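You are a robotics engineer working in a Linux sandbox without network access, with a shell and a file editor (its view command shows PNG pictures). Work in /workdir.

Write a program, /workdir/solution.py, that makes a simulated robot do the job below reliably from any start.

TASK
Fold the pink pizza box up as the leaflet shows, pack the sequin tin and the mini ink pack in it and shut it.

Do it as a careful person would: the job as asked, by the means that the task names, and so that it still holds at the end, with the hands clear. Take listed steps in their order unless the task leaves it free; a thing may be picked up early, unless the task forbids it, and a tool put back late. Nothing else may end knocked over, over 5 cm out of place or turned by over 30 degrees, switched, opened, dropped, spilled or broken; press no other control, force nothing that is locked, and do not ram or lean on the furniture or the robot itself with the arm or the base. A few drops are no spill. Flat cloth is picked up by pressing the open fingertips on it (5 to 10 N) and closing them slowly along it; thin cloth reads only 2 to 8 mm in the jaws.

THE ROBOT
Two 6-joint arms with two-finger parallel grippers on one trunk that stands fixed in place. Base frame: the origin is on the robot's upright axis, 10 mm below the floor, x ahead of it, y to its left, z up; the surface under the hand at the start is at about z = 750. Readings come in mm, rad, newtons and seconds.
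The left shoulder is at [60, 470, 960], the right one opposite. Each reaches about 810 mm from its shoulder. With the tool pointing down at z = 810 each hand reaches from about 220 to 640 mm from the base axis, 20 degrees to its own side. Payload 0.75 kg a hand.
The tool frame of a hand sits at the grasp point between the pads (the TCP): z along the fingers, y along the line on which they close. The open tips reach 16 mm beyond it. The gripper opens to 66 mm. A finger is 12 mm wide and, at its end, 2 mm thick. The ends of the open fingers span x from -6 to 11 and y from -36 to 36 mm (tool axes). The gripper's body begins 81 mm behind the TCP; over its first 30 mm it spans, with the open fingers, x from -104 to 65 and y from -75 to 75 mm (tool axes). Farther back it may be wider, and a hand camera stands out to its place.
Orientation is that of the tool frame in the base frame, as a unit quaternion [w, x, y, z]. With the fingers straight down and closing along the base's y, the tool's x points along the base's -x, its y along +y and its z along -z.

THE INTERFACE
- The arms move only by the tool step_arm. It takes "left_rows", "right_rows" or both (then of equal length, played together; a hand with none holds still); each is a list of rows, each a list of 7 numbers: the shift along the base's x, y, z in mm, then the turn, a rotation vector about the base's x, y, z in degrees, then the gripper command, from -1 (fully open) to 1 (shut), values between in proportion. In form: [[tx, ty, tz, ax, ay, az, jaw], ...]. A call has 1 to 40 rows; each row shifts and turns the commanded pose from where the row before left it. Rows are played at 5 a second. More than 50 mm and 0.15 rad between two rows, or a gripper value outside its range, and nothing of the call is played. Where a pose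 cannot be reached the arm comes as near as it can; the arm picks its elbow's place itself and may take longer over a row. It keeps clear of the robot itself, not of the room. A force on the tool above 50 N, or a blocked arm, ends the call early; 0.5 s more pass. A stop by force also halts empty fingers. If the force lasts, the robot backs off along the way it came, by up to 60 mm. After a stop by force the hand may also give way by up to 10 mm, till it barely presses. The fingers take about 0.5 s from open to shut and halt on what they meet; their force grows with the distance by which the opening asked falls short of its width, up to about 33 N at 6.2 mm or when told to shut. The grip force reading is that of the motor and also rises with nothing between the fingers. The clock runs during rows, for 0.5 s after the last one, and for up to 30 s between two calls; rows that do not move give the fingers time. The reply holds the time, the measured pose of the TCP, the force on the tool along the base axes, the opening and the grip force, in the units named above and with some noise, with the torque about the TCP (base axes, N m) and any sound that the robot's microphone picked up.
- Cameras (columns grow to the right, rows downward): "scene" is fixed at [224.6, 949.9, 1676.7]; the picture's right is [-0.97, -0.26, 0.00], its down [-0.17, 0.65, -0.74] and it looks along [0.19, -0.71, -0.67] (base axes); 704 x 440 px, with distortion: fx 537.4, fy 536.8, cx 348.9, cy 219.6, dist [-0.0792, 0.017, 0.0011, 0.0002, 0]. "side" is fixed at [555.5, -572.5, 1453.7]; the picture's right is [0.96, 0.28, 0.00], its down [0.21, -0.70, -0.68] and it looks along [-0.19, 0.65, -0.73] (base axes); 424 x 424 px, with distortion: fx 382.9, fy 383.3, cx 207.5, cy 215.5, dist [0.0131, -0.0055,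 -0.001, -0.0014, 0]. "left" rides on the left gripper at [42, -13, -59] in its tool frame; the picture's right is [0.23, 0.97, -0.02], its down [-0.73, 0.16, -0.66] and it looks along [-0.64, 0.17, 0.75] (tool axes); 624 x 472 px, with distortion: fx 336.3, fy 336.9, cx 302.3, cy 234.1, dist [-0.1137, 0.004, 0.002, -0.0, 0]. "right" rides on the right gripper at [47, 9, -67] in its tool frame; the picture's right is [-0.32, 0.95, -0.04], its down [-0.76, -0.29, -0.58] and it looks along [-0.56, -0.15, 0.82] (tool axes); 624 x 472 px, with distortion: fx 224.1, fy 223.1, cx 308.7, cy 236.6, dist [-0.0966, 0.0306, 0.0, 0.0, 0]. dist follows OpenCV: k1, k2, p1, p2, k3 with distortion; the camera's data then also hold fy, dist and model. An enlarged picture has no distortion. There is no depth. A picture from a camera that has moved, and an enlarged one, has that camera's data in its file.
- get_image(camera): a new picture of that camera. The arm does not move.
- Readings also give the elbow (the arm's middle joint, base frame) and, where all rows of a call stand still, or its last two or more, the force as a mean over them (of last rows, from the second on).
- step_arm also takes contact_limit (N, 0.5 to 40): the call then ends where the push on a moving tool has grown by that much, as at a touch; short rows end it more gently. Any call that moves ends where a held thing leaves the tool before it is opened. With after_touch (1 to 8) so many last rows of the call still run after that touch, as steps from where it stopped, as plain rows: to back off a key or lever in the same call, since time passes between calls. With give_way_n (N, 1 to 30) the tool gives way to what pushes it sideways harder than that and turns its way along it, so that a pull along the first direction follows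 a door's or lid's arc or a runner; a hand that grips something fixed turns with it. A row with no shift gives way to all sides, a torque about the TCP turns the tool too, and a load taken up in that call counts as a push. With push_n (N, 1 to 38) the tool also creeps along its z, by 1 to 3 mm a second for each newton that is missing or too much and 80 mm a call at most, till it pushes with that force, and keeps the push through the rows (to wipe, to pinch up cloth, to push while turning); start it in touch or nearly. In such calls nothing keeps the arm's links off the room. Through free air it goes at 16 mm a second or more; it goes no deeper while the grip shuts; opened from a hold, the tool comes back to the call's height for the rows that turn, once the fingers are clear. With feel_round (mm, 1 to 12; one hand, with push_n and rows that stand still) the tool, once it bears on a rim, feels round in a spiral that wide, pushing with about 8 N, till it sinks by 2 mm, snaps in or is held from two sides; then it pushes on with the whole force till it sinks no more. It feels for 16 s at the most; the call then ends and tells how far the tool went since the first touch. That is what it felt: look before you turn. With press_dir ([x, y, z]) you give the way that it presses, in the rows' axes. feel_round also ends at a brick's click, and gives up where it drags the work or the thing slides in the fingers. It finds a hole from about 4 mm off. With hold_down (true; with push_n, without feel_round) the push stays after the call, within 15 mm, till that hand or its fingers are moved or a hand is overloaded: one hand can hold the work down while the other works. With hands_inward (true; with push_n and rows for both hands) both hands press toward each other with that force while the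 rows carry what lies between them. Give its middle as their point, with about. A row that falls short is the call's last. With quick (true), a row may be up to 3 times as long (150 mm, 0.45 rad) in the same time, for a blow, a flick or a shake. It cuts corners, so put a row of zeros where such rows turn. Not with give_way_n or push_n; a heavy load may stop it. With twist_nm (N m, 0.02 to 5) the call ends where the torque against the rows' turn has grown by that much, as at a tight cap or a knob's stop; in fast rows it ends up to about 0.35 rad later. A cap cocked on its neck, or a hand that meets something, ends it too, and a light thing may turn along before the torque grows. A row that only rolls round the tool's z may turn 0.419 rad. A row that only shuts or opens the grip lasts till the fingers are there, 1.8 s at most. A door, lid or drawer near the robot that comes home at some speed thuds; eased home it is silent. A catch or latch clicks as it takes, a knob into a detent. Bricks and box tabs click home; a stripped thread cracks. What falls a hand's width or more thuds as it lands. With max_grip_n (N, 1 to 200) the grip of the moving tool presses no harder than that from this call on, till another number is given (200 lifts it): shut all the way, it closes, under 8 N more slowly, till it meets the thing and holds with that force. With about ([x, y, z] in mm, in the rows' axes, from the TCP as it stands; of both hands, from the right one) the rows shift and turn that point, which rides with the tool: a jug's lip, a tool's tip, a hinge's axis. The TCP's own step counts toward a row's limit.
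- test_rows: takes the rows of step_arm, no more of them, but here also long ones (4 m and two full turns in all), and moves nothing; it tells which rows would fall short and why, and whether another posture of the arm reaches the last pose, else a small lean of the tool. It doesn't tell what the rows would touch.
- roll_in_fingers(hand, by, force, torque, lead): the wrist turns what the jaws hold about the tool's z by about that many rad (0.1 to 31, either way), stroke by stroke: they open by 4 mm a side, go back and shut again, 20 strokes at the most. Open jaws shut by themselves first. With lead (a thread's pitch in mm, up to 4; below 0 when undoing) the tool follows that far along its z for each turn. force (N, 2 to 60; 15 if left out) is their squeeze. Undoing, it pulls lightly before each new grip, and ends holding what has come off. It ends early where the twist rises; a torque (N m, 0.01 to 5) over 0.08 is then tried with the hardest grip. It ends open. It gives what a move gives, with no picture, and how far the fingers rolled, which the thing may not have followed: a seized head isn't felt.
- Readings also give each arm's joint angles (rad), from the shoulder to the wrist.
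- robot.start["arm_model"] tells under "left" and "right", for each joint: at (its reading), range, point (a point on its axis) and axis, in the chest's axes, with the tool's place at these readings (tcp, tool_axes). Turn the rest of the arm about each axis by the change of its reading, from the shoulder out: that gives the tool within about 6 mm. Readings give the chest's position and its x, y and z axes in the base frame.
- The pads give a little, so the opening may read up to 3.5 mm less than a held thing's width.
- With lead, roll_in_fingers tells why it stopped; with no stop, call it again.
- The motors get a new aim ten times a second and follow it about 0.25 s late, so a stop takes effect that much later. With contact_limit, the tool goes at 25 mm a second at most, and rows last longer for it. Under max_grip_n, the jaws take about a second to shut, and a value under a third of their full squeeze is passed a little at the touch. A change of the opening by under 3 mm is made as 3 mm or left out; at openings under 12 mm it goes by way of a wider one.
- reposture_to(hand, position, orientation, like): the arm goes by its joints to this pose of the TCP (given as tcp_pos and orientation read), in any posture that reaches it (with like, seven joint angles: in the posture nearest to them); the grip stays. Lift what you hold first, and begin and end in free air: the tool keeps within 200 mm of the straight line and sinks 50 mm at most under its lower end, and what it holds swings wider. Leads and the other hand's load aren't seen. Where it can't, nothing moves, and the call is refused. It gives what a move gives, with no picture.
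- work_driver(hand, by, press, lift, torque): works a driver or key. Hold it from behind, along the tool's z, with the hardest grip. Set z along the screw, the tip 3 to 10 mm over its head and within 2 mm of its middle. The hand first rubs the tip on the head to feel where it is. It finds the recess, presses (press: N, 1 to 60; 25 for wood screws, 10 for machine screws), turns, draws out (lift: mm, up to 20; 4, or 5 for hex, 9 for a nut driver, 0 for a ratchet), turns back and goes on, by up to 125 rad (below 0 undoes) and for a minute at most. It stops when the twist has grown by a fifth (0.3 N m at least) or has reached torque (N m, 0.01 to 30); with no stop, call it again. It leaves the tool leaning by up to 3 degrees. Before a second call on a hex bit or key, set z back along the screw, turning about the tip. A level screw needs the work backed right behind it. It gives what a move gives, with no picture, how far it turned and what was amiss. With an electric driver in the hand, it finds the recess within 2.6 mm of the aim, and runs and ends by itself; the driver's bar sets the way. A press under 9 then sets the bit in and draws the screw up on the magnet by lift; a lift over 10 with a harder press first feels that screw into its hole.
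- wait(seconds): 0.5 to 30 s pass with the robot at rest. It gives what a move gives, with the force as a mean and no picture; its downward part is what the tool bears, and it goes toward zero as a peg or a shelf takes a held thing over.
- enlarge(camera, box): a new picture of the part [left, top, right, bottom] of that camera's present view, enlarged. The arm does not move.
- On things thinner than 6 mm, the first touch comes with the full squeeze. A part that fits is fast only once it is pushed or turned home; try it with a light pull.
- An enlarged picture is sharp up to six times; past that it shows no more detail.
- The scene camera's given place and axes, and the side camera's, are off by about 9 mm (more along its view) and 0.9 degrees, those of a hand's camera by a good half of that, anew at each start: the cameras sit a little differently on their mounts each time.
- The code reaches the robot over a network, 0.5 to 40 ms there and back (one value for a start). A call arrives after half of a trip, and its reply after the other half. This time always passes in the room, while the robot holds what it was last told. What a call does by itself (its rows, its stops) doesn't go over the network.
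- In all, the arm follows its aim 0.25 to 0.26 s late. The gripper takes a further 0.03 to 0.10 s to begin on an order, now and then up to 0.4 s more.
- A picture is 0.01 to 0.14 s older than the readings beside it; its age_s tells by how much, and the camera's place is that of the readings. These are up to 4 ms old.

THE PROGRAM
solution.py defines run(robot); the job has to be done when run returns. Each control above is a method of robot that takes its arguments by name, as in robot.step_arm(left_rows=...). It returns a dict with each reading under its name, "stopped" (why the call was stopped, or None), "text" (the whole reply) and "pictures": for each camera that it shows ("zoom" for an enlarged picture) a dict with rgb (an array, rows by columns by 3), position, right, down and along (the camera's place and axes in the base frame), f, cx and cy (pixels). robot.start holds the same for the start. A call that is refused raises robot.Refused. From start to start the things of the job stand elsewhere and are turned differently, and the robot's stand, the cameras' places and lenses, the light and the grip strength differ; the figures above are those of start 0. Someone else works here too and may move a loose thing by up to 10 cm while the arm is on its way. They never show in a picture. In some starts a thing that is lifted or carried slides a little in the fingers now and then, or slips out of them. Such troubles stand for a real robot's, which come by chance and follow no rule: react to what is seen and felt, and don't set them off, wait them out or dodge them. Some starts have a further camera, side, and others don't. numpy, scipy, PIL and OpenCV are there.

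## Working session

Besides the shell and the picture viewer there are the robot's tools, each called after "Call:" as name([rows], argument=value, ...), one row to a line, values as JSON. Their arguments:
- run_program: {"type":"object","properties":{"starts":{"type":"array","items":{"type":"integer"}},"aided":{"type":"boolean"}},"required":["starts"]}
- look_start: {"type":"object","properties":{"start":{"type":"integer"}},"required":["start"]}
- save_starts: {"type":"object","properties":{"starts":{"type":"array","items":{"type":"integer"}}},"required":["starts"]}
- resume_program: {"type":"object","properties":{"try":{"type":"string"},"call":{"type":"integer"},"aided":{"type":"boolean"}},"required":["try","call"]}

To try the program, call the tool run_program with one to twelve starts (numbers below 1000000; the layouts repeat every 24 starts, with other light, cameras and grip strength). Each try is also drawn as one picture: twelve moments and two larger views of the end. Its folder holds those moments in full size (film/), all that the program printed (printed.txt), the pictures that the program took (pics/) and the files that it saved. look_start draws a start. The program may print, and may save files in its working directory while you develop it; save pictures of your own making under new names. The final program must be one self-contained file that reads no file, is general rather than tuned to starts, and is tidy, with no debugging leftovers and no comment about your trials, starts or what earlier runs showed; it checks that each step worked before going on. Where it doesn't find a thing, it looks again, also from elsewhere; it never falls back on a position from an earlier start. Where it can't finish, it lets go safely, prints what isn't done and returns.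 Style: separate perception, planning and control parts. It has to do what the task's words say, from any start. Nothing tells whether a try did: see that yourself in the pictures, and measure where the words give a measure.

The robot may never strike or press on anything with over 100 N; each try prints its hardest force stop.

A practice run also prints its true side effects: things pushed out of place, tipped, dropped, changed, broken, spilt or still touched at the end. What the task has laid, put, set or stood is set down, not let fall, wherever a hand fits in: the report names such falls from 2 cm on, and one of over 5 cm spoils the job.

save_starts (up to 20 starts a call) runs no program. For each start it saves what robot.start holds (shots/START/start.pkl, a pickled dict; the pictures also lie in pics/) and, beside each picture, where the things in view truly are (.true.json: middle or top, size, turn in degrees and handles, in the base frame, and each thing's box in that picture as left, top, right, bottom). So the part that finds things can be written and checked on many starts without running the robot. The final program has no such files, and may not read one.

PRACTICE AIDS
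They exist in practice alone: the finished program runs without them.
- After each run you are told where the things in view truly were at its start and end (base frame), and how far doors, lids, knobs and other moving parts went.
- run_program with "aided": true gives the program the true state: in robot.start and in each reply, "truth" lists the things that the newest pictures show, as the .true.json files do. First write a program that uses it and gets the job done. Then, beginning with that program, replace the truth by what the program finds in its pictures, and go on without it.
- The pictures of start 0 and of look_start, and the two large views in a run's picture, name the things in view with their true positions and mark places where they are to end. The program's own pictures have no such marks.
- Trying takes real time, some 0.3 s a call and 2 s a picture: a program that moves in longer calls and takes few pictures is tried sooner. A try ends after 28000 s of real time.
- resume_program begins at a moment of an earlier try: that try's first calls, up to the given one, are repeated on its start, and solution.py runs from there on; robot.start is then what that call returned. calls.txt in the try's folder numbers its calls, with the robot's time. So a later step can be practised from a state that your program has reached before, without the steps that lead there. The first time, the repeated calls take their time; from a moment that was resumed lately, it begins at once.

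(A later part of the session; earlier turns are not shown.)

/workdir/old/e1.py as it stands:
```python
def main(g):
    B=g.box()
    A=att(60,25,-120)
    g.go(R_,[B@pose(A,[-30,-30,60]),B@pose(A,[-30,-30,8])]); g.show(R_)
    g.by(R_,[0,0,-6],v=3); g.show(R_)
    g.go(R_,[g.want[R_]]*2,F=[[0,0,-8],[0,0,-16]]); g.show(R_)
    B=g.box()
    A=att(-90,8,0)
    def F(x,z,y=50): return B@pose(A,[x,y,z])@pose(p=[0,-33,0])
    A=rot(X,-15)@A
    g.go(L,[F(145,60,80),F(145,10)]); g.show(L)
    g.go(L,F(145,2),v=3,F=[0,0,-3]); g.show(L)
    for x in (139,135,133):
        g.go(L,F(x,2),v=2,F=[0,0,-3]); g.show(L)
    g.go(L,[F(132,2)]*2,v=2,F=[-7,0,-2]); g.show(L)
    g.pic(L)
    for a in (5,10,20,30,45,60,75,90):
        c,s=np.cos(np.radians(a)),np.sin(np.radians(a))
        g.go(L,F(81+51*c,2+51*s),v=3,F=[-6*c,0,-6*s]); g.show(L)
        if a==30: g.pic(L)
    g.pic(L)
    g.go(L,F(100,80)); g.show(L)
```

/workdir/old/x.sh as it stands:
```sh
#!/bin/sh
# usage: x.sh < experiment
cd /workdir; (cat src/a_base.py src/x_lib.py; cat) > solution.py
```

```bash
cd /workdir/dev; cat x.sh final.sh e1.py; cat fake.py | head -60
```

```text
#!/bin/sh
# usage: x.sh < experiment   (builds a dev solution.py)
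cd /workdir; (cat src/?_*.py | grep -v '^from [a-z]_[a-z]* import'; cat dev/hooks.py dev/lib.py; cat) > solution.py
#!/bin/sh
# builds the final solution.py (to $1 if given)
cd /workdir; python3 - "${1:-solution.py}" <<'PY'
import glob,re,sys
parts=[]
for f in sorted(glob.glob('src/?_*.py')):
    L=[l for l in open(f) if not re.match(r"from [a-z]_[a-z]* import|\s*show\(|\s*print\(TAP|\s*print\('   seen|\s*if fault: print|\s*print\('ASTRAY|\s*self\.last =",l)]
    parts.append(''.join(L).strip('\n'))
open(sys.argv[1],'w').write('\n\n\n'.join(parts)+'\n')
PY
"""kinematic dry run of the dev build from saved survey states: fake.py RUNGLOB"""
import sys,glob,os,runpy
os.chdir('/tmp'); src=open('/workdir/solution.py').read()
for d in sorted(sum([glob.glob('/workdir/runs/'+a) for a in sys.argv[1:]],[])):
    G={'__name__':'sol'}; exec(src,G); globals().update({k:v for k,v in G.items() if k not in('print','__name__')}); out=[]
    fs=sorted(glob.glob(d+'/state*.pkl'),key=lambda f:int(f.split('state')[1][:-4]))
    if not fs: continue
    class F:
        T={}; n=0; log=[]
        def step_arm(s,**k):
            r=dict(job.rig.reply,stopped=None,heard='click, click')
            for h,a in job.rig.arms.items():
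                r[h+'_joint angles']=list(np.insert(a.aim*([-1,1,1,-1,1,-1] if h=='left' else 1),2,0))
            return r
        wait=step_arm
    G['TAP']=F(); (job,_),_=G['_U'](open(fs[0],'rb')).load(); G['print']=lambda *a:out.append(' '.join(map(str,a)).strip().replace('move to ','>')); G['show']=lambda *a:0
    def look(j):
        j.box=j.box.but(j.expected); j.expected={}; c=j.box.all_corners(); j.go_look(LEFT,(c.min(0)+c.max(0))/2,attitude(*BOX_SEARCH[0][:3]),BOX_SEARCH[0][3])
    def find(j,items,near):
        for *t,h,_ in ITEM_SEARCH[:2]: j.go_look(RIGHT,near,attitude(*t),h)
    Job.look=look; Job.find_items=find; Job.look_closely=lambda *a:0; Job.sight=lambda *a:np.eye(4); job.loose=set(); job.stances={}; job.space.slippery=False; Job.flap_is_inside=lambda j:True; Job.wall_is_latched=lambda j:setattr(j,'box',j.box.but(dict.fromkeys(LATCHED,90))) or True; job.fit=1; Rig.squeeze=lambda *a:9; Rig.width=lambda *a:6; Job.holds=lambda *a:True; job.space.packed=[]; Job.recover=lambda j:0
    for a in job.rig.arms.values(): a.push=0; a.behind=np.zeros(6)
    Eyes.tracker=lambda *a:type('x',(),{'has_moved':lambda *a:False})()
    if os.environ.get('JOG'):
        rs=np.random.RandomState(int(os.environ['JOG'])+int(d.split('start')[1]))
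        it=G['INK_PACK']; t=job.space.things[it]; job.space.things[it]=Block(t.frame@turn(Z,rs.uniform(0,180)),t.size)
    for st in STAGES[1:]:
        name,*args=st.split(); out.append('|'+name.split('_')[-2:][0][:4])
        try: getattr(job,name)(*[G[a] for a in args])
        except Trouble as e: out.append('FAILED %s'%e); break
        if name=='pack': out.append('m%.0f r%.0f'%job.space.last)
    print(d.split('start')[1],*out)
import resource; print(resource.getrusage(0).ru_maxrss/1e3,'MB')
```

```bash
cd /workdir; cat src/e_job.py
```

```text
from d_planning import *
# ======================================================================================
# The job: look, plan, move, check
# ======================================================================================

SIDE_WALLS = ('right side', 'left side')
EARS = ('right front ear', 'left front ear', 'right back ear', 'left back ear')
FRONT = ('front wall', 'wall top', 'inner wall')
LATCHED = FRONT + SIDE_WALLS + EARS[:2]
CLAMPED = {**dict.fromkeys(LATCHED, 90), 'wall top': 55, 'inner wall': 125}
SPRUNG = [{'front wall': front, 'wall top': 45, 'inner wall': 70, **dict.fromkeys(SIDE_WALLS, sides)}
          for front, sides in ((52, 82), (68, 85), (84, 88))]
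TUCKED = {'back wall': 87, 'lid': 79, 'lid flap': 95}
GOOD_FIT = 0.58
HOLD_SECONDS = 12
ITEM_GRIP = 8


class Job:
    def __init__(self, robot):
        self.rig = Rig(robot)
        self.eyes = Eyes(robot, self.rig)
        self.card = Springback()
        self.box = self.fit = self.space = None
        self.loose, self.expected, self.stances = set(), {}, {}

    # ---- Looking ----

    def go_look(self, hand, target, turned, height):
        T = viewpoint(self.rig.arms[hand], self.eyes.wide[hand].seat, target, turned, height)
        self.rig.travel(hand, T, self.clear_height, OPEN)
        self.rig.pause(hand)

    def survey(self):
        """Finds the flat blank, calibrates arms and cameras on it, and maps the table."""
        rig, eyes = self.rig, self.eyes
        for hand in SHOULDER:
            rig.anchor(hand)
            self.withdraw(hand)
        for first_aim in SURVEY_AIMS:
            survey = Survey()
            for hand in SHOULDER:
                for *turned, height in SURVEY[hand]:
                    aim = apply(survey.blank.frame, 50 * Y)[:2] if survey.blank else first_aim
                    self.go_look(hand, np.r_[aim, TABLE_GUESS], attitude(*turned), height)
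                    survey.add(eyes.view(hand))
                self.withdraw(hand)
            for camera in eyes.fixed if survey.blank else ():
                survey.add(eyes.close_up(camera, survey.blank.all_corners()))
            if survey.settle():
                break
        else:
            raise Trouble('the flat box was not found')
        eyes.calibration, eyes.pink_levels = survey.calibration, survey.pink_levels()
        rig.adopt(survey.calibration)
        self.box, self.space = survey.blank, Workspace(rig.arms, Table(survey))
        self.find_items(ITEMS, self.space.table.board.top)
        self.withdraw(RIGHT)

    def find_items(self, items, near):
        """Looks for things with the right hand's camera, first near a point and then all round."""
        views = []
        for *turned, height, reach in ITEM_SEARCH:
            self.go_look(RIGHT, near, attitude(*turned), height)
            views.append(self.eyes.close_up(RIGHT, near[None], reach))
            if len(views) > 1:
                found = {item: item.find(views, self.eyes.calibration, self.space.table) for item in items}
                if all(found.values()):
                    return self.space.things.update(found)
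                views.append(self.eyes.view('scene'))
        raise Trouble(' and '.join(f'the {item.name}' for item in items if not found[item]) + ' could not be found')

    def look(self):
        """Sees where the box is and how it is folded, from elsewhere too if it shows badly."""
        expected, self.expected, best, before = self.expected, {}, (self.box, 0), self.box
        self.loose |= {*expected} & {*HINGES}
        for *turned, height in BOX_SEARCH:
            self.box = best[0].but({key: expected[key] for key in expected if key not in HINGES and not best[1]})
            corners = self.box.all_corners()
            self.go_look(LEFT, (corners.min(0) + corners.max(0)) / 2, attitude(*turned), height)
            seen = self.eyes.tracker((LEFT, RIGHT, 'scene'), corners, height / 5).track(best[0], expected, self.loose)
            best = max(best, seen, key=lambda guess: guess[1])
            if best[1] > GOOD_FIT:
                break
        self.box, self.fit = best
        self.space.move_packed(self.box.frame @ inv(before.frame))
        if self.fit < 0.3:
            raise Trouble('the box could not be made out')

    def sight(self, hand):
        """Checks that the box is still in place, and gives the motion to where this hand's camera sees it."""
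        self.rig.pause(hand)
        tracker = self.eyes.tracker((hand, 'scene'), self.box.all_corners(), 90)
        seen = tracker.relocate(self.box)
        if np.abs(seen.corners('base') - self.box.corners('base')).max() > 16:
            raise Trouble('the box has been moved')
        del tracker.sights[1:]
        return tracker.refine(seen, {'x': 1, 'y': 1, 'yaw': 0.3}, (4, 2)).frame @ inv(self.box.frame)

    def wall_is_latched(self):
        """After a look: tells whether the inner wall stands in its slots or has sprung up, and notes it so."""
        latched = self.box.but(dict.fromkeys(LATCHED, 90))
        tracker = self.eyes.tracker((LEFT, RIGHT, 'scene'), latched.all_corners(), 54)
        self.loose |= {*LATCHED}
        self.box = tracker.likeliest([latched, *map(latched.but, SPRUNG)], sorted(self.loose), 45)
        print(TAP.n, 'latched?', f0([self.box[k] for k in FRONT]))
        if self.box['wall top'] + self.box['inner wall'] < 150:
            self.look()
            return False
        self.box = latched
        self.loose -= {*LATCHED}
        return True

    def flap_is_inside(self):
        """With the lid nearly shut: tells whether its flap hangs behind the front wall or stands out over it."""
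        self.rig.pause(RIGHT)
        tucked = self.box.but(TUCKED)
        tracker = self.eyes.tracker((RIGHT, 'scene'), tucked.all_corners(), 60)
        seen = tracker.likeliest([tucked, tucked.but({'lid flap': 56}), tucked.but({'lid flap': 65})], TUCKED, 25)
        print(TAP.n, 'flap', f0([seen[k] for k in TUCKED]), f0([tracker.evidence(seen.but({'lid flap': a})) for a in (55, 65, 93)]))
        return seen['lid flap'] > 80

    # ---- Moving ----

    @property
    def clear_height(self):
        return max(self.box.top, self.box['z'] + 40) + 25 if self.box else TABLE_GUESS + 80

    def make_room(self, steps_for):
        """Moves the box, if need be, to where these steps can be done; gives the steps for it there."""
        for enough in (5, 2, -1, -4):
            move = self.space.plan_room(self.box, steps_for(self.box), enough)
            if not move:
                break
            goal, plan = move
            if self.space.under_board(self.box):
                self.rig.move(RIGHT, *self.begin(board_step(self.space.table.board, self.box))[0])
            else:
                self.withdraw(RIGHT)
            self.rig.move(LEFT, *self.begin((LEFT, [plan]))[0])
            self.withdraw(RIGHT)
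            start, self.expected = self.box, {key: goal[key] for key in ('x', 'y', 'yaw')}
            self.look()
            gone, meant = (np.linalg.norm(difference(start.frame, end.frame)[0]) for end in (self.box, goal))
            self.space.slippery |= gone < 0.3 * (meant - 8)
        return steps_for(self.box)

    def choose(self, step):
        plan, margin = self.space.choose(*step)
        if margin < -12:
            raise Trouble(f'the {step[0]} hand has no room for its work')
        return plan

    def begin(self, step):
        """Goes to the start of a step, aims by sight from there, and gives the plan's other parts."""
        hand, plan = step[0], self.choose(step)
        self.rig.hover(hand, plan[0][0].T, self.clear_height, plan[0][0].jaw)
        (start,), *parts = displaced(plan, self.sight(hand))
        self.rig.descend(hand, start.T)
        self.rig.trim(hand)
        return parts

    def withdraw(self, hand):
        if np.linalg.norm(difference(self.rig.target(hand), PARKED[hand])[0]) > 1:
            self.rig.travel(hand, PARKED[hand], self.clear_height, OPEN)

    def recover(self):
        """After a stop: lets go and gets the hands clear."""
        for hand in SHOULDER:
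            if self.rig.where(hand)[2, 3] < self.clear_height + 80:
                self.rig.let_go(hand)
            self.rig.anchor(hand)
        with suppress(Trouble):
            self.withdraw(RIGHT)

    def until(self, done, action, failure, tries=4):
        """Acts and looks until the pictures show that it has worked. Both are told the number of the attempt."""
        for attempt in range(tries):
            if done(attempt):
                return
            try:
                action(attempt)
            except Trouble as trouble:
                print('Trying again:', trouble)
                self.recover()
            self.look()
        if not done(tries):
            raise Trouble(failure)

    def crease(self, step, name, rest):
        """Takes hold, bends, keeps the bend till the card has set, and lets go."""
        hand, (*bend, back) = step[0], self.begin(step)
        self.expected[name] = rest
        self.rig.move(hand, *chain(*bend))
        self.rig.wait(HOLD_SECONDS)
        show(self.rig, hand, 'crease ' + name)
        self.rig.move(hand, *back)

    def pry(self, name):
        """Lifts a flap off the table.

        For a next attempt, the stance is changed so that both fingertips will bear, the inner one at the crease.
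        """
        rig, outward = self.rig, self.box.hinge(name)[:3, 0]
        tilt, foot = self.stances.get(name, PRYING_STANCE)
        touch, *parts = self.begin(prying_step(self.box, name, (tilt, foot)))
        self.expected[name] = self.box[name]
        rig.move(LEFT, *touch)
        miss = rig.miss(LEFT) * [1, 1, 0]
        pinch, lift, leave, away = displaced(parts, shift(*miss), -miss @ outward)
        rig.move(LEFT, *pinch)
        show(rig, LEFT, 'pinch %.1f,%.1f' % (tilt, foot), self.box.hinge(name))
        held_back = rig.miss(LEFT) @ outward if rig.squeeze(LEFT) < 3 else 0
        beyond_crease = Straddle(self.box, name, 1).length * cos(self.box[name]) - rig.width(LEFT)
        if rig.squeeze(LEFT) > 3:
            foot = np.clip(foot - 0.7 * (beyond_crease - 0.5), -5, 3)
        self.stances[name] = np.clip(tilt + (0.7 if held_back > 2.8 else -0.3), -3.3, -1), foot
        if held_back < 4:
            rig.move(LEFT, *lift)
            show(rig, LEFT, 'peak', self.box.hinge(name))
            if rig.squeeze(LEFT) > 1:
                self.expected[name] = self.card.rest(42)
                rig.wait(HOLD_SECONDS)
            rig.move(LEFT, *leave)
        rig.move(LEFT, *away)

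    # ---- The leaflet's steps ----

    def fold_side_walls(self):
        def merit(name):
            return self.space.rate_places(self.box, side_wall_steps(self.box, name, self.card))[2].max()

        for name in sorted(SIDE_WALLS, key=merit, reverse=True):
            self.fold_side_wall(name)

    def fold_side_wall(self, name):
        peaks = []

        def fold(_):
            angle = self.box[name]
            if peaks:
                self.card.learn(peaks[-1], angle)
            step = self.make_room(lambda box: side_wall_steps(box, name, self.card))[0]
            if self.box[name] < LEAST_FOR_FORK:
                return self.pry(name)
            peak = wall_peak(self.box[name], self.card)
            self.crease(step, name, self.card.rest(peak))
            peaks.append(peak)

        self.until(lambda _: peaks and self.box[name] > 87 - 5 * len(peaks) > 55, fold,
                   f'the {name} does not stay up', 18)
        self.card.learn(peaks[-1], self.box[name])

    def fold_ears(self):
        self.make_room(lambda box: [holding_step(box)] + [ear_step(box, name, 147, 88) for name in EARS])
        for name in EARS:
            self.fold_ear(name)
        self.withdraw(RIGHT)

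    def fold_ear(self, name):
        peaks = []

        def fold(attempt):
            peak = min(self.card.peak(88), 150 + 3 * attempt)
            if self.box[name] > 88:
                peak = 2 * 88 - peak
            hold, ear = self.make_room(lambda box: [holding_step(box), ear_step(box, name, peak, 88)])
            if self.rig.target(RIGHT)[2, 3] > self.box['z'] + 20:
                self.rig.move(RIGHT, *self.begin(hold)[0])
            self.crease(ear, name, 88)
            peaks.append(peak)

        def done(attempt):
            if peaks:
                self.card.learn(peaks.pop(), self.box[name])
            return abs(self.box[name] - 89) < 4 + 3 * attempt

        self.until(done, fold, f'the {name} does not stay folded')

    def raise_front_wall(self):
        def lift(_):
            if sum(self.box[name] for name in FRONT) < LEAST_FOR_FORK:
                self.make_room(lambda box: [prying_step(box, 'inner wall')])
                return self.pry('inner wall')
            hold, draw_up = self.make_room(raising_steps)
            self.rig.move(LEFT, *self.begin(hold)[0])
            self.crease(draw_up, 'front wall', self.card.rest(63))
            self.expected['inner wall'] = 7
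            self.withdraw(RIGHT)

        self.until(lambda _: self.box['front wall'] > 22, lift, 'the front wall does not come up', 18)

    def roll_inner_wall(self):
        rig = self.rig
        rig.clicks = 0

        def roll(_):
            rig.clicks = 0
            righting, steadying, rolling, _ = self.make_room(rolling_steps)
            rig.move(LEFT, *chain(*self.begin(righting)))
            hold, off = self.begin(steadying)
            rig.move(LEFT, *hold)
            self.box = self.box.but({'right side': 90})
            before, (sweep, over, clamp, leave) = self.box, self.begin(rolling)
            self.loose |= {*FRONT}
            self.expected = {'front wall': 50, 'inner wall': 65, 'right side': 82}
            rig.move(RIGHT, *sweep)
            show(rig, RIGHT, 'swept')
            rig.follow({RIGHT: over})
            rig.relax(RIGHT)
            show(rig, RIGHT, 'rolled')
            rig.move(RIGHT, *clamp)
            if rig.width(RIGHT) < 10 <= rig.miss(RIGHT)[2]:
                rig.move(RIGHT, *clamp[:1] * 3, *clamp)
            rig.move(LEFT, *off)
            show(rig, RIGHT, 'clamped')
            try:
                if 3 < rig.width(RIGHT) < 10 and rig.miss(RIGHT)[2] < 10:
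                    self.latch(difference(plan_rolling(self.box, 0)[-2][-1].T, rig.where(RIGHT))[0])
            finally:
                self.box = self.box.but({name: 90 if rig.clicks else before[name] for name in LATCHED})
                self.expected = {'front wall': 90} if rig.clicks else self.expected
            rig.move(RIGHT, *leave)
            self.withdraw(RIGHT)

        self.until(lambda _: rig.clicks > 0 and self.wall_is_latched(), roll,
                   'the inner wall does not click into its slots', 6)

    def latch(self, drift):
        """Presses the clamped wall down till both of its tabs have clicked."""
        rig, clicks = self.rig, self.rig.clicks
        self.box = self.box.but({'x': self.box['x'] + drift[0], 'y': self.box['y'] + drift[1], **CLAMPED})
        (ready,), near, _, leave = plan_latching(self.box)
        rig.travel(LEFT, ready.T, self.clear_height, SHUT)
        for aside in (0, 0, 3, -3, 1.5):
            if rig.clicks >= clicks + 2:
                break
            rig.move(LEFT, *near)
            press = displaced(plan_latching(self.box, aside), self.sight(LEFT))[2]
            rig.trim(LEFT)
            try:
                for way in press:
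                    if rig.clicks < clicks + 2 and rig.where(LEFT)[2, 3] > way.T[2, 3] - 12:
                        rig.move(LEFT, way, way)
                        show(rig, LEFT, 'press %d' % way.push)
            except Trouble:
                rig.anchor(LEFT)
        rig.move(LEFT, *leave)

    def fold_back_wall(self):
        def fold(_):
            self.crease(self.make_room(lambda box: [tipping_step(box)])[0], 'back wall', self.card.rest(70))
            self.expected.update(zip('xy', apply(self.box.frame, TIPPING_SLIDE * Y)))

        def done(attempt):
            if attempt and not self.wall_is_latched():
                self.roll_inner_wall()
            return self.box['back wall'] > 22

        self.loose |= {'lid', 'lid flap'}
        self.until(done, fold, 'the back wall does not stay up')

    def fold_lid(self):
        for side in ('right', 'left'):
            self.fold_wing(side)

        def fold_flap(_):
            self.crease(self.make_room(lambda box: [flap_step(box, 94, 53)])[0], 'lid flap', 53)

        self.until(lambda _: self.box['lid flap'] > 38, fold_flap, 'the lid flap does not stay folded')

    def fold_wing(self, side):
        name = side + ' lid wing'

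        def fold(attempt):
            peak = min(self.card.peak(96), 157) + 3 * attempt
            pinning, folding = self.make_room(lambda box: [pinning_step(box), wing_step(box, side, peak, 90)])
            pin, unpin = self.begin(pinning)
            self.rig.move(RIGHT, *pin)
            self.crease(folding, name, 92)
            self.rig.move(RIGHT, *unpin)
            self.withdraw(RIGHT)

        self.until(lambda attempt: self.box[name] > 91 - 1.5 * attempt, fold, f'the {name} does not stay folded')

    def pack(self, item):
        rig, things = self.rig, self.space.things

        def put_in(_):
            self.bring_within_reach()
            self.withdraw(LEFT)
            self.look_closely(item)
            (ready, down, carry, over), (_, set_down, leave) = self.space.plan_packing(item, self.box)
            rig.travel(RIGHT, ready[0].T, 0, ready[0].jaw)
            rig.move(RIGHT, *down)
            rig.grip(RIGHT, SHUT, max_grip_n=ITEM_GRIP)
            try:
                for ways in (carry[:1], carry[1:], over, set_down):
                    show(rig, RIGHT, 'carry')
                    if not self.holds(item):
                        raise Trouble(f'the {item.name} is not in the fingers')
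                    if ways is over or ways is set_down:
                        self.sight(RIGHT)
                    rig.move(RIGHT, *ways, carrying=ways is not set_down)
            except Trouble:
                if self.holds(item):
                    rig.travel(RIGHT, down[0].T, over[0].T[2, 3], SHUT)
                raise
            show(rig, RIGHT, 'set')
            rig.grip(RIGHT, leave[0].jaw, max_grip_n=200)
            rig.move(RIGHT, *leave)
            things[item] = Block(self.box.frame @ shift(SLOTS[item], 0, 18), things[item].size)

        def done(_):
            self.find_items([item], things[item].top)
            return lies_in(things[item], self.box)

        self.until(done, put_in, f'the {item.name} is not in the box', 5)
        self.space.packed.append(item)

    def bring_within_reach(self):
        """Moves the box to where it can be packed and, if that can be had, shut as well."""
        for count, closing in ((6, True), (4, True), (3, False), (1, False)):
            self.make_room(lambda box: [setting_step(box, TIN.shape.size, SLOTS[TIN], SETTING_LEANS[:count])]
                           + closing_steps(box) * closing)
            if self.space.can_pack(self.box):
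                return

    def look_closely(self, item):
        """Finds a thing anew from just above it, in the posture in which it will be taken."""
        (ready,), *_ = self.space.plan_packing(item, self.box)[0]
        self.rig.travel(RIGHT, ready.T, self.clear_height, OPEN)
        self.rig.pause(RIGHT)
        self.rig.trim(RIGHT)
        view = self.eyes.close_up(RIGHT, self.space.things[item].top[None], 70)
        seen = item.find_again(view, self.eyes.calibration.camera(view), self.space.things[item])
        print('   seen', f1(item.last), seen and seen.top - self.space.things[item].top)
        if not seen:
            raise Trouble(f'the {item.name} has been moved')
        self.space.things[item] = seen

    def holds(self, item):
        return -10 < self.rig.width(RIGHT) - self.space.things[item].size[1] < 7

    def shut(self):
        rig = self.rig

        def close(attempt):
            tucking, closing = self.make_room(closing_steps)
            if is_tucked(self.box):
                over, _, home, leave = self.begin(closing)
                rig.move(LEFT, *over)
            else:
                home, leave = self.swing_lid_in(tucking, closing)
            self.expected = {'back wall': 89, 'lid': 91, 'lid flap': 88}
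            rig.move(LEFT, *home)
            rig.wait(30 if attempt else HOLD_SECONDS)
            show(rig, LEFT, 'home')
            rig.move(LEFT, *leave)
            self.withdraw(RIGHT)

        self.until(lambda _: self.box['back wall'] + self.box['lid'] > 172, close, 'the lid does not stay shut')

    def swing_lid_in(self, tucking, closing):
        """Brings the lid over with the tray held down, and tucks it in. Gives what is left of the left hand's plan."""
        rig = self.rig
        pin, unpin, ready, *tuck = self.begin(tucking)
        rig.move(RIGHT, *pin)
        over, down, *left = self.begin(closing)
        self.expected = {'back wall': 60, 'lid': 45, 'lid flap': 60}
        rig.move(LEFT, *over[:-2])
        rig.follow({LEFT: over[-2:]})
        show(rig, LEFT, 'over')
        rig.move(RIGHT, *unpin, *ready)
        self.tuck_flap(down, *tuck)
        return left

    def tuck_flap(self, lower, push, guide, back):
        """Lowers the lid while its flap is held in. If the flap lands on the front wall, it is nudged off it."""
        rig = self.rig
        rig.follow({LEFT: lower[:1] * len(push) + lower + lower[-1:], RIGHT: push + guide + guide[-1:]}, 9)
        for nudge in range(2, 15, 2):
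            show(rig, LEFT, 'down'); show(rig, RIGHT, ' right')
            if rig.miss(LEFT)[2] < 3:
                break
            further_in = Way(shift(*nudge * self.box.frame[:3, 1]) @ guide[-1].T)
            rig.follow({LEFT: lower[-1:] * 2, RIGHT: repeat(further_in)}, 9)
        else:
            raise Trouble('the lid does not go down')
        rig.relax(LEFT, RIGHT)
        rig.move(RIGHT, *back)
        if not self.flap_is_inside():
            raise Trouble('the flap has missed the box')


def run(robot):
    job = Job(robot)
    stages = [('find the box and the things', job.survey),
              ('fold the side walls up', job.fold_side_walls),
              ('fold the ears in', job.fold_ears),
              ('raise the front wall', job.raise_front_wall),
              ('roll the inner wall into its slots', job.roll_inner_wall),
              ('fold the back wall', job.fold_back_wall),
              ('fold the wings and the flap of the lid', job.fold_lid),
              ('pack the sequin tin', lambda: job.pack(TIN)),
              ('pack the mini ink pack', lambda: job.pack(INK_PACK)),
              ('shut the box', job.shut)]
    for number, (_, stage) in enumerate(stages):
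        try:
            stage()
        except Exception as trouble:
            print(f'Stopped: {trouble}. Not done: ' + '; '.join(name for name, _ in stages[number:]) + '.')
            with suppress(Trouble, robot.Refused):
                job.recover()
            return
    print('The box is folded, packed and shut.')
```

```bash
cd /workdir; sed -n 1,470p src/d_planning.py
```

```text
from b_perception import *
from c_control import *
# ======================================================================================
# Planning: the hands' ways, from the box as it was last seen
# ======================================================================================

TOP = CARD / 2
GRIP_DEPTH, ARM_GIVE = 11, 7
LEAST_FOR_FORK = 14
TIPPING_SLIDE = 24
PRYING_STANCE = -2.4, -1
AJAR = np.linspace(57, 76, 8)
SLOTS = {TIN: 29, INK_PACK: -35}
SETTING_LEANS = 0, 10, 16, 22, 28, 33
SURVEY = {LEFT: [(-150, 35, -150, 330), (180, 0, 0, 220), (-90, 0, 0, 180), (-90, 20, 180, 110),
                 (-90, 25, -90, 130), (-90, 20, 0, 110), (0, 0, 0, 170), (90, 0, 0, 130), (90, 25, 90, 170)],
          RIGHT: [(150, 35, 150, 330), (170, 15, -120, 220), (90, 20, 180, 130), (90, 30, -90, 140),
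                  (90, 15, 0, 130), (60, 0, 0, 220), (-10, 15, -120, 180), (45, 22, -135, 200), (115, 27, -75, 220)]}
SURVEY_AIMS = [(380, 170), (380, 300), (380, 20)]
BOX_SEARCH = [(-95, 12, -80, 270), (-150, 30, -150, 330), (0, 0, 0, 260)]
ITEM_SEARCH = [(-40, 15, -120, 160, 150), (120, 8, -140, 170, 150), (150, 35, 150, 330, 600), (30, 0, 0, 280, 600)]
PARKED = {LEFT: shift(330, 480, 1020) @ attitude(-45), RIGHT: shift(330, -260, 990) @ attitude(90, 15, -105)}


def viewpoint(arm, seat, target, turned, height):
    """A pose of this attitude, `height` over the target, from which the hand's camera sees it."""
    camera = turned @ seat
    place = target - camera[:3, 3] + camera[:3, 2] * (height + camera[2, 3]) / camera[2, 2]
    place[:2] = np.clip(place[:2], (290, -430), (450, 600))
    outward = (place - SHOULDER[arm.hand]) * [1, 1, 0]
    place += unit(outward) * max(0, 330 - np.linalg.norm(outward))
    for _ in range(50):
        q = arm.solve(shift(*place) @ turned)
        if q is not None and q[2] > 0.7:
            break
        place -= 10 * unit(outward)
    return shift(*place) @ turned


class Springback:
    """A crease keeps a share of its bend beyond the first few degrees. The share is learnt from the folds made."""

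    ELASTIC = 10

    def __init__(self):
        self.share = 0.64

    def rest(self, peak):
        return self.share * (peak - self.ELASTIC)

    def peak(self, rest):
        return self.ELASTIC + rest / self.share

    def learn(self, peak, rest):
        if 0.45 * peak < rest < 0.9 * peak:
            self.share += 0.7 * (rest / (peak - self.ELASTIC) - self.share)


class Straddle:
    """Poses of a hand whose jaws close across a crease, one finger inside it and one outside."""

    def __init__(self, box, name, flip, along=0):
        outline = apply(PANELS[name].unhinge, PANELS[name].corners)
        self.length, self.flip, self.ground = outline[:, 0].max(), flip, box['z']
        self.hinge = box.hinge(name) @ shift(y=outline[outline[:, 0] > self.length - 1, 1].mean() + along)

    def at(self, x, z, tilt=0, beside=0, skew=0):
        """The point `beside` the hand's middle (outward) is at x, z.

        The wrist tilts inward by `tilt` and leans along the crease by `skew`.
        """
        return (self.hinge @ shift(x, 0, z) @ turn(Y, -tilt) @ shift(x=-beside)
                @ turn(X, skew) @ attitude(-90 * self.flip))


def plan_prying(hand, angle, start_tilt, foot, push=24, squeeze=4.8, inward=2, tilt=42):
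    """One fingertip holds the card down, `foot` beyond a flap's crease; the other lifts the flap by its edge."""
    held = hand.length * cos(angle) - foot
    gap = held + 4

    def way(x, z, tilt, width, jaw=None, push=0, **pace):
        return Way(hand.at(x, z, tilt, -width / 2), jaw, push, -hand.flip * width / 2, **pace)

    touch, press = ([way(foot, TOP, start_tilt, gap, push=force, speed=3) for force in forces]
                    for forces in ((0, 7, 7), (push, push)))
    pinch = [way(foot - inward, TOP, start_tilt, held, held - squeeze, push)] * 4
    lift = [way(foot - inward, TOP + 3 * sin(t), t, held, push=push - max(0, t - 15) / 6)
            for t in (*np.arange(start_tilt, 0.1, 0.3), 0.5, 1.4, 3, *np.linspace(5, tilt, 16))]
    leave = [way(foot - 2, 6, tilt, held), way(foot - 3, 8, tilt, held, gap + 6),
             way(foot - 3, 10, 0.6 * tilt, gap, spin=4), way(foot - 3, 14, 0.45 * tilt, gap, speed=4)]
    return [way(foot, 7, start_tilt, gap, gap)], touch, press + pinch, lift, leave, [way(foot, 50, 0, gap, speed=12)]


class Fork:
    """The jaws close on the two faces of a half-raised flap, which turns it in line with the fingers."""

    def __init__(self, hand, angle, lean):
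        self.hand = hand
        height = hand.at(hand.length * cos(angle), hand.length * sin(angle))[2, 3] - hand.ground
        self.depth = depth = min(24, (height - 1) / cos(lean))
        touch = depth * np.tan(np.radians(90 + lean - angle)) + CARD
        gap = min(OPEN, touch + 24)
        self.ready = [Way(self.holding(angle, lean, gap, 8) @ shift(z=-depth - 8), gap)]
        self.ways = [Way(self.holding(angle, lean, gap, 8), speed=6)]
        for width in np.arange(gap - 3.3, 12, -3.3):
            slack = max(0, width - touch)
            turned = 90 + lean - np.degrees(np.arctan2(width - slack - CARD, depth))
            self.ways += [Way(self.holding(turned, lean, width, 8 * slack / (gap - touch)), width, speed=8)]
        self.ways += [Way(self.holding(90 + lean, lean), SHUT, speed=8)] * 3

    def holding(self, angle, tilt, width=0, out=0):
        edge = self.hand.length * np.array([cos(angle), sin(angle)]) + (out, 0)
        return self.hand.at(*edge, tilt, width / 2) @ shift(z=self.depth)


def plan_wall_fold(hand, angle, lean, peak, rest):
    fork = Fork(hand, angle, lean)
    bend = [Way(shift(z=1) @ fork.holding(a, a - 90)) for a in np.linspace(90 + lean, peak, 14)]
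    back = [Way(shift(z=1) @ fork.holding(a, a - 90)) for a in np.linspace(peak, rest, 11)]
    return fork.ready, fork.ways + bend, back + plan_leaving(back[-1].T, fork.depth)


def plan_raising(box, flip, peak=65, lean=-35, end_lean=-38):
    """Takes the front flap by its end and draws the front wall up by it."""
    fork = Fork(Straddle(box, 'inner wall', flip), box['inner wall'], lean)
    held = inv(box.but({'inner wall': 90 + lean}).placed['inner wall']) @ fork.ways[-1].T

    def way(front, slope):
        bent = box.but({'front wall': front, 'inner wall': slope - front})
        return Way(bent.placed['inner wall'] @ held, speed=5)

    lift = [way(peak * t, 90 + lean + (end_lean - lean) * t * t) for t in np.linspace(0, 1, 12)]
    back = [way(peak * (1 - 0.45 * t), 90 + end_lean + (lean - end_lean) * t) for t in np.linspace(0, 1, 6)]
    return fork.ready, fork.ways + lift, back + plan_leaving(back[-1].T, fork.depth)


def on_edge(box, name, point, depth, skew=0, flip=1):
    """The hand on the two faces of a panel, `depth` past a point (flat x, y) of its edge.

    Without skew the fingers point at the panel's crease; skew turns them in the panel's plane.
    """
    flat = shift(*point) @ pose(PANELS[name].hinge[:3, :3]) @ turn(Z, skew)
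    return box.placed[name] @ flat @ turn(Y, 90) @ attitude(90 * flip) @ shift(z=depth)


def plan_taking(T, depth, gap=26, grip=SHUT):
    return [Way(T @ shift(z=-depth - 12), gap)], [Way(T, speed=10)] + [Way(T, grip)] * 4


def plan_leaving(T, depth, gap=26):
    return [Way(T, gap)] * 3 + [Way(T @ shift(z=-depth - 15), speed=12)]


def slide_between(box, goal, steps=8):
    """The motions that take the box, step by step, to its goal."""
    start, end = (apply(b.frame, 50 * Y) for b in (box, goal))
    return np.array([shift(*start + t * (end - start)) @ turn(Z, t * wrap(goal['yaw'] - box['yaw'])) @ shift(*-start)
                     for t in np.linspace(0, 1, steps)])


def plan_carry(box, goal, side, skew, flip, lift=5):
    """Takes the box by a side wall to its goal."""
    start = on_edge(box, side + ' side', (SIDES[side] * (HALF_WIDTH + WALL), 20), 26, skew, flip)
    path = slide_between(box, goal) @ start
    ready, take = plan_taking(start, 26)
    carry = [Way(shift(z=lift) @ T, speed=12, spin=4) for T in path]
    return ready, take + carry + [Way(path[-1], speed=6)] + plan_leaving(path[-1], 26)


def plan_drag(box, goal, y, turned, push=14):
    """Slides the flat card to its goal under two fingertips."""
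    ready, press = plan_pressing(box, 0, y, turned, OPEN, push)
    path = slide_between(box, goal) @ press[0].T
    path[1:, :3, 3] += ARM_GIVE * unit(difference(path[0], path[-1])[0])
    return ready, press + [Way(T, push=push, speed=8, spin=3) for T in path] + [Way(shift(z=30) @ path[-1], speed=10)]


def plans_to_shove(box, goal, push=8):
    """Pushes the flat card ahead of two fingertips that slide on the table, if one of its edges faces the right way."""
    slide = slide_between(box, goal.but({'yaw': box['yaw']}))
    heading = unit(box.frame[:3, :3].T @ slide[-1, :3, 3])
    for outward, reach, half_length in ((X, 133, 65), (-X, 133, 65), (-Y, 171, 40), (Y, 283, 26)):
        if -heading @ outward > cos(18):
            behind = 50 * Y + heading * (reach - 50 * outward[1]) / (heading @ outward)
            spot = np.where(outward == 0, np.clip(behind, -half_length, half_length), (reach + 6) * outward)
            for lean, yaw in product((0, 15, 30, -15), bearing(outward) + np.array([0, 180])):
                start, end = (box.frame @ shift(*point) @ attitude(yaw, lean, bearing(heading))
                              for point in (spot + 10 * outward, spot + 3 * heading))
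                yield [Way(shift(z=9) @ start, OPEN)], [Way(start, speed=3), *[Way(start, push=push)] * 2,
                                                        *(Way(T, push=push, speed=6) for T in slide @ end),
                                                        Way(shift(z=30) @ slide[-1] @ end, speed=10)]


def plans_to_move(box, goal):
    walls = [side for side in ('right', 'left') if box[side + ' side'] > 65]
    yield from (plan_carry(box, goal, side, skew, flip) for skew, side, flip in product((0, 20, -20), walls, (1, -1)))
    yield from (plan_drag(box, goal, y, attitude(yaw, lean, yaw))
                for y, lean, yaw in product((50, 150), (0, 20, -20), (-90, 90, 0, 180)) if len(walls) < 2)


def plan_pressing(box, x, y, turned, gap, push):
    """Two fingertips hold the flat card down."""
    T = box.frame @ shift(x, y, TOP + 6 * abs(turned[2, 0])) @ turned
    return [Way(shift(z=9) @ T, gap)], [Way(T, speed=3)] + [Way(T, push=push)] * 2


def plan_ear(box, name, peak, rest, flip):
    """Takes an ear by its faces from above and turns it about its crease."""
    side, end, _ = name.split()
    s, e = SIDES[side], 1 if end == 'back' else -1
    upright = box.but({side + ' side': max(box[side + ' side'], 84)})

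    def holding(angle):
        return on_edge(upright.but({name: angle}), name, (s * 131.7, e * 98), 22, -90 * s * e, flip)

    fold = [Way(holding(a), spin=8) for a in np.linspace(box[name], peak, 19)]
    back = [Way(holding(a), spin=8) for a in np.linspace(peak, rest, 8)]
    return (*plan_taking(fold[0].T, 22), fold, back + plan_leaving(back[-1].T, 22))


def plan_rolling(box, skew):
    """One finger pushes the front flap up and rolls it over; then the jaws clamp the doubled wall.

    Halfway over, the finger holds the wall back, for a wall that is dragged inward swings the ears under the flap.
    A flap that is well bent already no longer takes the wall upright, so the other finger then backs the wall.
    """
    hand = Straddle(box, 'front wall', -1, -25)
    bent = np.clip(box['wall top'] + box['inner wall'] - 10, 0, 120)
    bent, behind, most_lean, aside = (bent, 25, 42, (22, 0, 0)) if bent < 30 else (max(bent, 58), 3, 58, (34, 0, 18))

    def way(x, z, lean, width, **more):
        return Way(hand.at(x, z, -lean, -width / 2, skew * max(0, 1 - (lean / 45) ** 2)), width, **more)

    def on_flap(angle, wall=90, behind=behind, speed=4):
        lever = np.interp(angle, (20, 45, 90, 125, 156), (34, 37, 33.5, 34, 46))
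        crease = box.but({'front wall': wall, 'wall top': 0.2 * angle}).hinge('inner wall')
        x, _, z = apply(inv(hand.hinge) @ crease @ turn(Y, -0.8 * angle), (lever, 0, -TOP))
        lean = min(np.interp(angle, (50, 90, 140), (42, 22, 0)) + 90 - wall, most_lean)
        return way(x, z, lean, min(OPEN, (behind - x * sin(wall) + z * cos(wall)) / sin(lean + wall)),
                   push=3 * max(0, sin(angle + wall - 90)), speed=speed)

    sweep = [on_flap(bent, wall, speed=6) for wall in np.linspace(box['front wall'], 89, 7)]
    ready = Way(shift(*hand.hinge[:3, :3] @ aside) @ sweep[0].T, sweep[0].jaw)
    roll = [on_flap(max(a, bent), np.interp(a, (50, 96, 112, 140), (90, 81.5, 81.5, 90))) for a in range(20, 158, 8)]
    narrow = [on_flap(156, 90, gap) for gap in range(behind - 6, 4, -6)]
    clamp = [way(-12, 13, 0, 18), *[Way(way(-5.6, 13, 0, 6.4).T, 4.5)] * 4]
    leave = [Way(clamp[0].T, gap) for gap in (16, 26, 40, OPEN, OPEN, OPEN)]
    return [ready], sweep, roll + narrow, clamp, leave + [Way(shift(z=60) @ clamp[0].T, speed=12)]


def plan_latching(box, aside=0):
    """The edge of the shut fingertips lies across the doubled front wall and presses on it, harder and harder."""
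    def over(y, z):
        return box.frame @ shift(62, y - 62.5, z) @ attitude(-70, 38, 37)

    press = [Way(over(aside, 57), push=force, speed=3) for force in (0, 10, 20, 25, 30, 35, 35, 39, 39, 43, 43, 47)]
    return [Way(over(80, 80), SHUT)], [Way(over(0, 70), speed=15)], press, [Way(over(0, 70)), Way(over(80, 85))]


def plan_righting(box, skew, flip, depth=24):
    """Pinches the left side wall upright, for the ear of a wall that leans out stands in the front flap's way."""
    leaning, upright = (on_edge(b, 'left side', (-HALF_WIDTH - WALL, -20), depth, skew, flip)
                        for b in (box, box.but({'left side': 90})))
    ready, take = plan_taking(pose(upright[:3, :3], leaning[:3, 3]), depth, 30)
    return ready, take + [Way(upright, speed=3)] + plan_leaving(upright, depth)


def plan_steadying(box, side, y, skew, flip, angle=90.5, push=6, depth=26):
    """Holds a side wall upright, and the box down by it."""
    name = side + ' side'
    start, end = (on_edge(b, name, (SIDES[side] * (HALF_WIDTH + WALL), y), depth, skew * SIDES[side], flip)
                  for b in (box, box.but({name: angle})))
    ready, take = plan_taking(start, depth)
    return ready, take + [Way(end, speed=3), Way(end, push=push)], plan_leaving(end, depth)


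def tipped(box, angle):
    """The motion that tips the tray over its back edge."""
    edge = box.frame @ shift(y=HALF_LENGTH)
    return edge @ turn(X, -angle) @ inv(edge)


def plan_tipping(box, yaw, peak=90, depth=30):
    """Takes the tray by its front wall and tips it up against the back wall, which lies on the table.

    A hard grip would squeeze the tabs out of their slots, and so would the jolt of a back edge that lifts and drops.
    So the grip is light, and the hand bears down, turns a little ahead of the tray and slides it toward the lid.
    """
    def holding(angle, slid, lead=0):
        return (shift(*slid * TIPPING_SLIDE * box.frame[:3, 1]) @ tipped(box, angle) @ box.frame
                @ shift(0, 2.4 - HALF_LENGTH, WALL - depth) @ turn(X, -lead) @ attitude(yaw))

    angles = np.linspace(0, peak, 19)
    tip = [Way(holding(a, min(1, a / 60), np.interp(a, (0, 20, 45, peak), (1, 6, 6, 0))),
               push=np.interp(a, (15, 32, 60, 80), (3, 10, 11, 5))) for a in angles]
    back = [Way(holding(a, 1)) for a in angles[::-1]]
    return (*plan_taking(holding(0, 0), depth, grip=5.2), tip, back + plan_leaving(back[-1].T, depth))


def plan_pinning(box, push=16):
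    """Both fingers, lying low, hold the tray down by the top of its front wall."""
    T = box.frame @ shift(0, 17 - HALF_LENGTH, WALL + 6) @ attitude(90, 55, -90)
    before = Way(shift(*box.frame[:3, :3] @ (0, -60, 18)) @ T, 50, speed=12)
    pin = [Way(shift(z=9) @ T, speed=12), Way(T, speed=3)] + [Way(T, push=push)] * 2
    return [before], pin, [Way(shift(z=5) @ T), before]


def plan_wing(box, side, peak, rest, flip, skew=70, depth=18):
    """Takes a wing by its front corner, the fingers nearly along its crease, and turns it."""
    name, s = side + ' lid wing', SIDES[side]

    def holding(angle):
        return on_edge(box.but({name: angle}), name, (s * 116, 219), depth, s * skew, flip)

    fold = [Way(holding(a), spin=8) for a in np.linspace(box[name] + 15, peak, 21)]
    back = [Way(holding(a)) for a in np.linspace(peak, rest + 10, 24)]
    start = pose(fold[0].T[:3, :3], holding(box[name])[:3, 3])
    return (*plan_taking(start, depth, 30), fold, back + plan_leaving(back[-1].T, depth, 34))


def plan_flap(box, peak, rest, flip, low=15, depth=24):
    """Takes the lid's flap by its end, tips the box back by it, and bends it against the table."""
    slope = box['back wall'] + box['lid']

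    def holding(angle, share):
        T = on_edge(box.but({'lid flap': angle}), 'lid flap', (0, 282.7), depth, 0, flip)
        return tipped(box, share * (slope - low)) @ T

    first = box['lid flap']
    fold = [Way(holding(first + t * (peak - first), t)) for t in np.linspace(0, 1, 16)]
    back = [Way(holding(rest + t * (peak - rest), t)) for t in np.linspace(1, 0, 10)]
    return (*plan_taking(fold[0].T, depth), fold, back + plan_leaving(back[-1].T, depth))


def tray_walls(box):
    return [Block(box.frame @ turn(Z, yaw) @ shift(inner + 12, 0, WALL), (24, 170))
            for yaw, inner in ((0, 81), (90, 62), (180, 81), (270, 60))]


def lies_in(thing, box):
    x, y, z = apply(inv(box.frame), thing.top)
    return abs(x) < HALF_WIDTH - 18 and abs(y) < HALF_LENGTH - 20 and z < thing.size[2] + 8


def plan_setting_down(box, size, x, yaw, lean):
    end = box.frame @ shift(x, 4, TOP + size[2] - GRIP_DEPTH) @ attitude(yaw, lean, yaw)
    high = shift(z=WALL + 10) @ end
    return ([Way(high, size[1])], [Way(shift(z=10) @ end, speed=10), Way(end, push=1, speed=3)],
            [Way(end, min(OPEN, size[1] + 8))] * 4 + [Way(high, speed=10)])


def plan_fetching(thing, box, high, spin, rise):
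    """Takes a thing, turns it by `spin` on a low way to the tray, and lifts it over the front wall."""
    start = pose((turn(Z, -spin) @ high)[:3, :3], thing.top - GRIP_DEPTH * Z)
    outside, inside = (shift(*rise * Z - before * box.frame[:3, 1]) @ high for before in (135, 22))
    path = np.linspace(start[:3, 3], outside[:3, 3], 12)
    beside_tray = min(wall.beside(path).min() for wall in tray_walls(box)) < 28
    path[:, 2] = outside[2, 3] if beside_tray else start[2, 3] + 25
    carry = [Way(pose((turn(Z, a) @ start)[:3, :3], point), speed=15)
             for a, point in zip(np.linspace(0, spin, 12), path)]
    return ([Way(shift(z=35) @ start, min(OPEN, thing.size[1] + 15))], [Way(start, speed=6)], carry,
            [Way(outside, speed=12), Way(inside, speed=15), Way(high, speed=12)])


def is_tucked(box):
    return box['back wall'] + box['lid'] > 155 and box['lid flap'] > 80


def plan_closing(box, flip):
    """One finger pushes the lid up and over; the other comes to stand behind the back wall.

    A lid that is bent already is pushed close to its crease till the back wall is upright.
    One that is ajar with its flap tucked in is only pressed home.
    """
    hand = Straddle(box, 'back wall', flip)
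    wall, lid = min(box['back wall'], 90), box['lid']
    bent = lid > 25
    first, near = (12, 12) if bent else (np.clip((62 - WALL * sin(wall)) / sin(max(wall + lid, 5)), 52, 98), 52)

    def way(wall, lid, lever=52, lean=None, off=TOP):
        x, _, z = apply(inv(hand.hinge) @ box.but({'back wall': wall, 'lid': lid}).placed['lid'],
                        (0, HALF_LENGTH + WALL + lever, -off))
        if lean is None:
            lean = np.degrees(np.arccos(max(cos(60), (2 - x) / 65)))
        width = np.clip((2 - x) / cos(lean), 22, OPEN) if bent else np.interp(wall, (60, 90), (30, OPEN))
        return Way(hand.at(x, z, -lean, -width / 2), width, speed=5)

    ready = way(wall, lid, first, 66, 12)
    up = [way(a, lid, lever, lean) for a, lever, lean in np.linspace((wall, first, 66), (90, near, 60), 8)]
    over = [way(90, a, lever) for a, lever in np.linspace((lid, near), (AJAR[0], 52), 13)]
    if is_tucked(box):
        ready, up, over = way(90, wall + lid - 102), [], []
    home = [way(90, a) for a in np.linspace(AJAR[-1], 90, 5)] + [Way(way(90, 94).T, push=6)] * 2
    return ([Way(ready.T @ shift(z=-80), ready.jaw)], [ready] + up + over, [way(90, a) for a in AJAR], home,
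            [way(90, 86), Way(way(90, 86).T @ shift(z=-50))])


def plan_tucking(box, bend=111, lever=30):
    """The fingertips push the lid's flap in and follow it down to the front wall.

    They bend it no more than they must, for it is the flap's spring that keeps the lid shut.
    """
    def way(lid, flap, off=0):
        crease = box.but({'back wall': 90, 'lid': lid}).hinge('lid flap')
        point = apply(crease @ turn(Y, -flap), (min(lever, crease[2, 3] - box['z'] - WALL - 10), 0, -TOP - 2 - off))
        return Way(pose((box.frame @ attitude(90, 55, -90))[:3, :3], point), 50, speed=5)

    ready = way(AJAR[0], box['lid flap'], 24)
    push = [way(AJAR[0], a) for a in (*np.linspace(box['lid flap'], bend, 10), bend)]
    down = [way(a, np.interp(a, (71, AJAR[-1]), (bend, 104))) for a in AJAR]
    return [Way(ready.T @ shift(z=-50), 50), ready], push, down, [Way(down[-1].T @ shift(z=-40), speed=12)]


# ---- The steps of each stage: a hand, and the plans that it may choose from, the most liked first. ----

def straddles(box, name):
    return sorted((Straddle(box, name, flip) for flip in (1, -1)), key=lambda hand: -hand.at(0, 0)[1, 0])


def board_step(board, box):
    """The fingertips keep the board from sliding, at its far end, where they do not clamp the card under it.

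    They are aimed a little above it; their push brings them down.
    """
    grid = [(x, y, 1) for x in np.linspace(-1, 1, 5) for y in np.linspace(-1, 1, 5)]
    spots = sorted(apply(board.frame, grid * np.r_[board.size / 2 - 25, 7]), key=lambda spot: spot @ box.frame[:3, 1])
    poses = (shift(*spot) @ attitude(yaw, 12, -130) for spot in spots for yaw in (90, 0))
    forces = 0, 5, 10, 15, 17, 17
    return RIGHT, [([Way(shift(z=9) @ T, 30)], [Way(T, push=force, speed=3) for force in forces]) for T in poses]


def prying_step(box, name, stance=PRYING_STANCE):
    return LEFT, [plan_prying(hand, box[name], *stance) for hand in straddles(box, name)]


def wall_step(box, name, angle, peak, rest):
    leans = {max(angle - 90, min(angle - slope, -10)) for slope in (48, 44)}
    return LEFT, [plan_wall_fold(hand, angle, lean, peak, rest)
                  for lean in sorted(leans) for hand in straddles(box, name)]


def wall_peak(angle, card):
    return min(card.peak(88), 137) if angle > 36 else 100


def side_wall_steps(box, name, card):
    """What is left to do: prying the wall off the table, bending it upright, and bending it past that."""
    angle, steps = box[name], []
    if angle < LEAST_FOR_FORK:
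        steps.append(prying_step(box, name))
        angle = card.rest(44)
    for _ in range(1 + (angle <= 36)):
        peak = wall_peak(angle, card)
        steps.append(wall_step(box, name, angle, peak, card.rest(peak)))
        angle = max(card.rest(peak), 45)
    return steps


def holding_step(box):
    return RIGHT, [plan_pressing(box, 25, -160, attitude(*turned), 4, 13)
                   for turned in ((-30, 44, -90), (-15, 40, -95))]


def ear_step(box, name, peak, rest):
    return LEFT, [plan_ear(box, name, peak, rest, flip) for flip in (1, -1)]


def raising_steps(box):
    return [(LEFT, [plan_pressing(box, 0, 15, attitude(yaw, 38, 90), 4, 14) for yaw in (90, 45, 0)]),
            (RIGHT, [plan_raising(box, flip) for flip in (1, -1)])]
```

```bash
cd /workdir/dev; cat e1.py; ./x.sh < e1.py; timeout 550 python3 fake.py '076_start10*'; ./final.sh
```

```text
107 |side >314 220 -20 >434 220 -4 |fold >410 240 -4 |fron |inne >374 140 12 |back |fold >410 160 -4 |pack >386 100 -4 m5 r14 |pack m5 r14 |shut
108 |side >446 160 17 >398 320 -4 |fold >398 280 -12 |fron |inne >386 140 4 |back |fold >410 160 -4 |pack >374 120 -4 m5 r14 |pack m4 r14 |shut
109 |side >326 220 5 >410 220 28 |fold >338 220 -4 |fron |inne >326 160 12 |back >326 160 -4 |fold >374 180 -12 |pack >314 140 -4 m5 r14 |pack m5 r14 |shut
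177.288 MB
```

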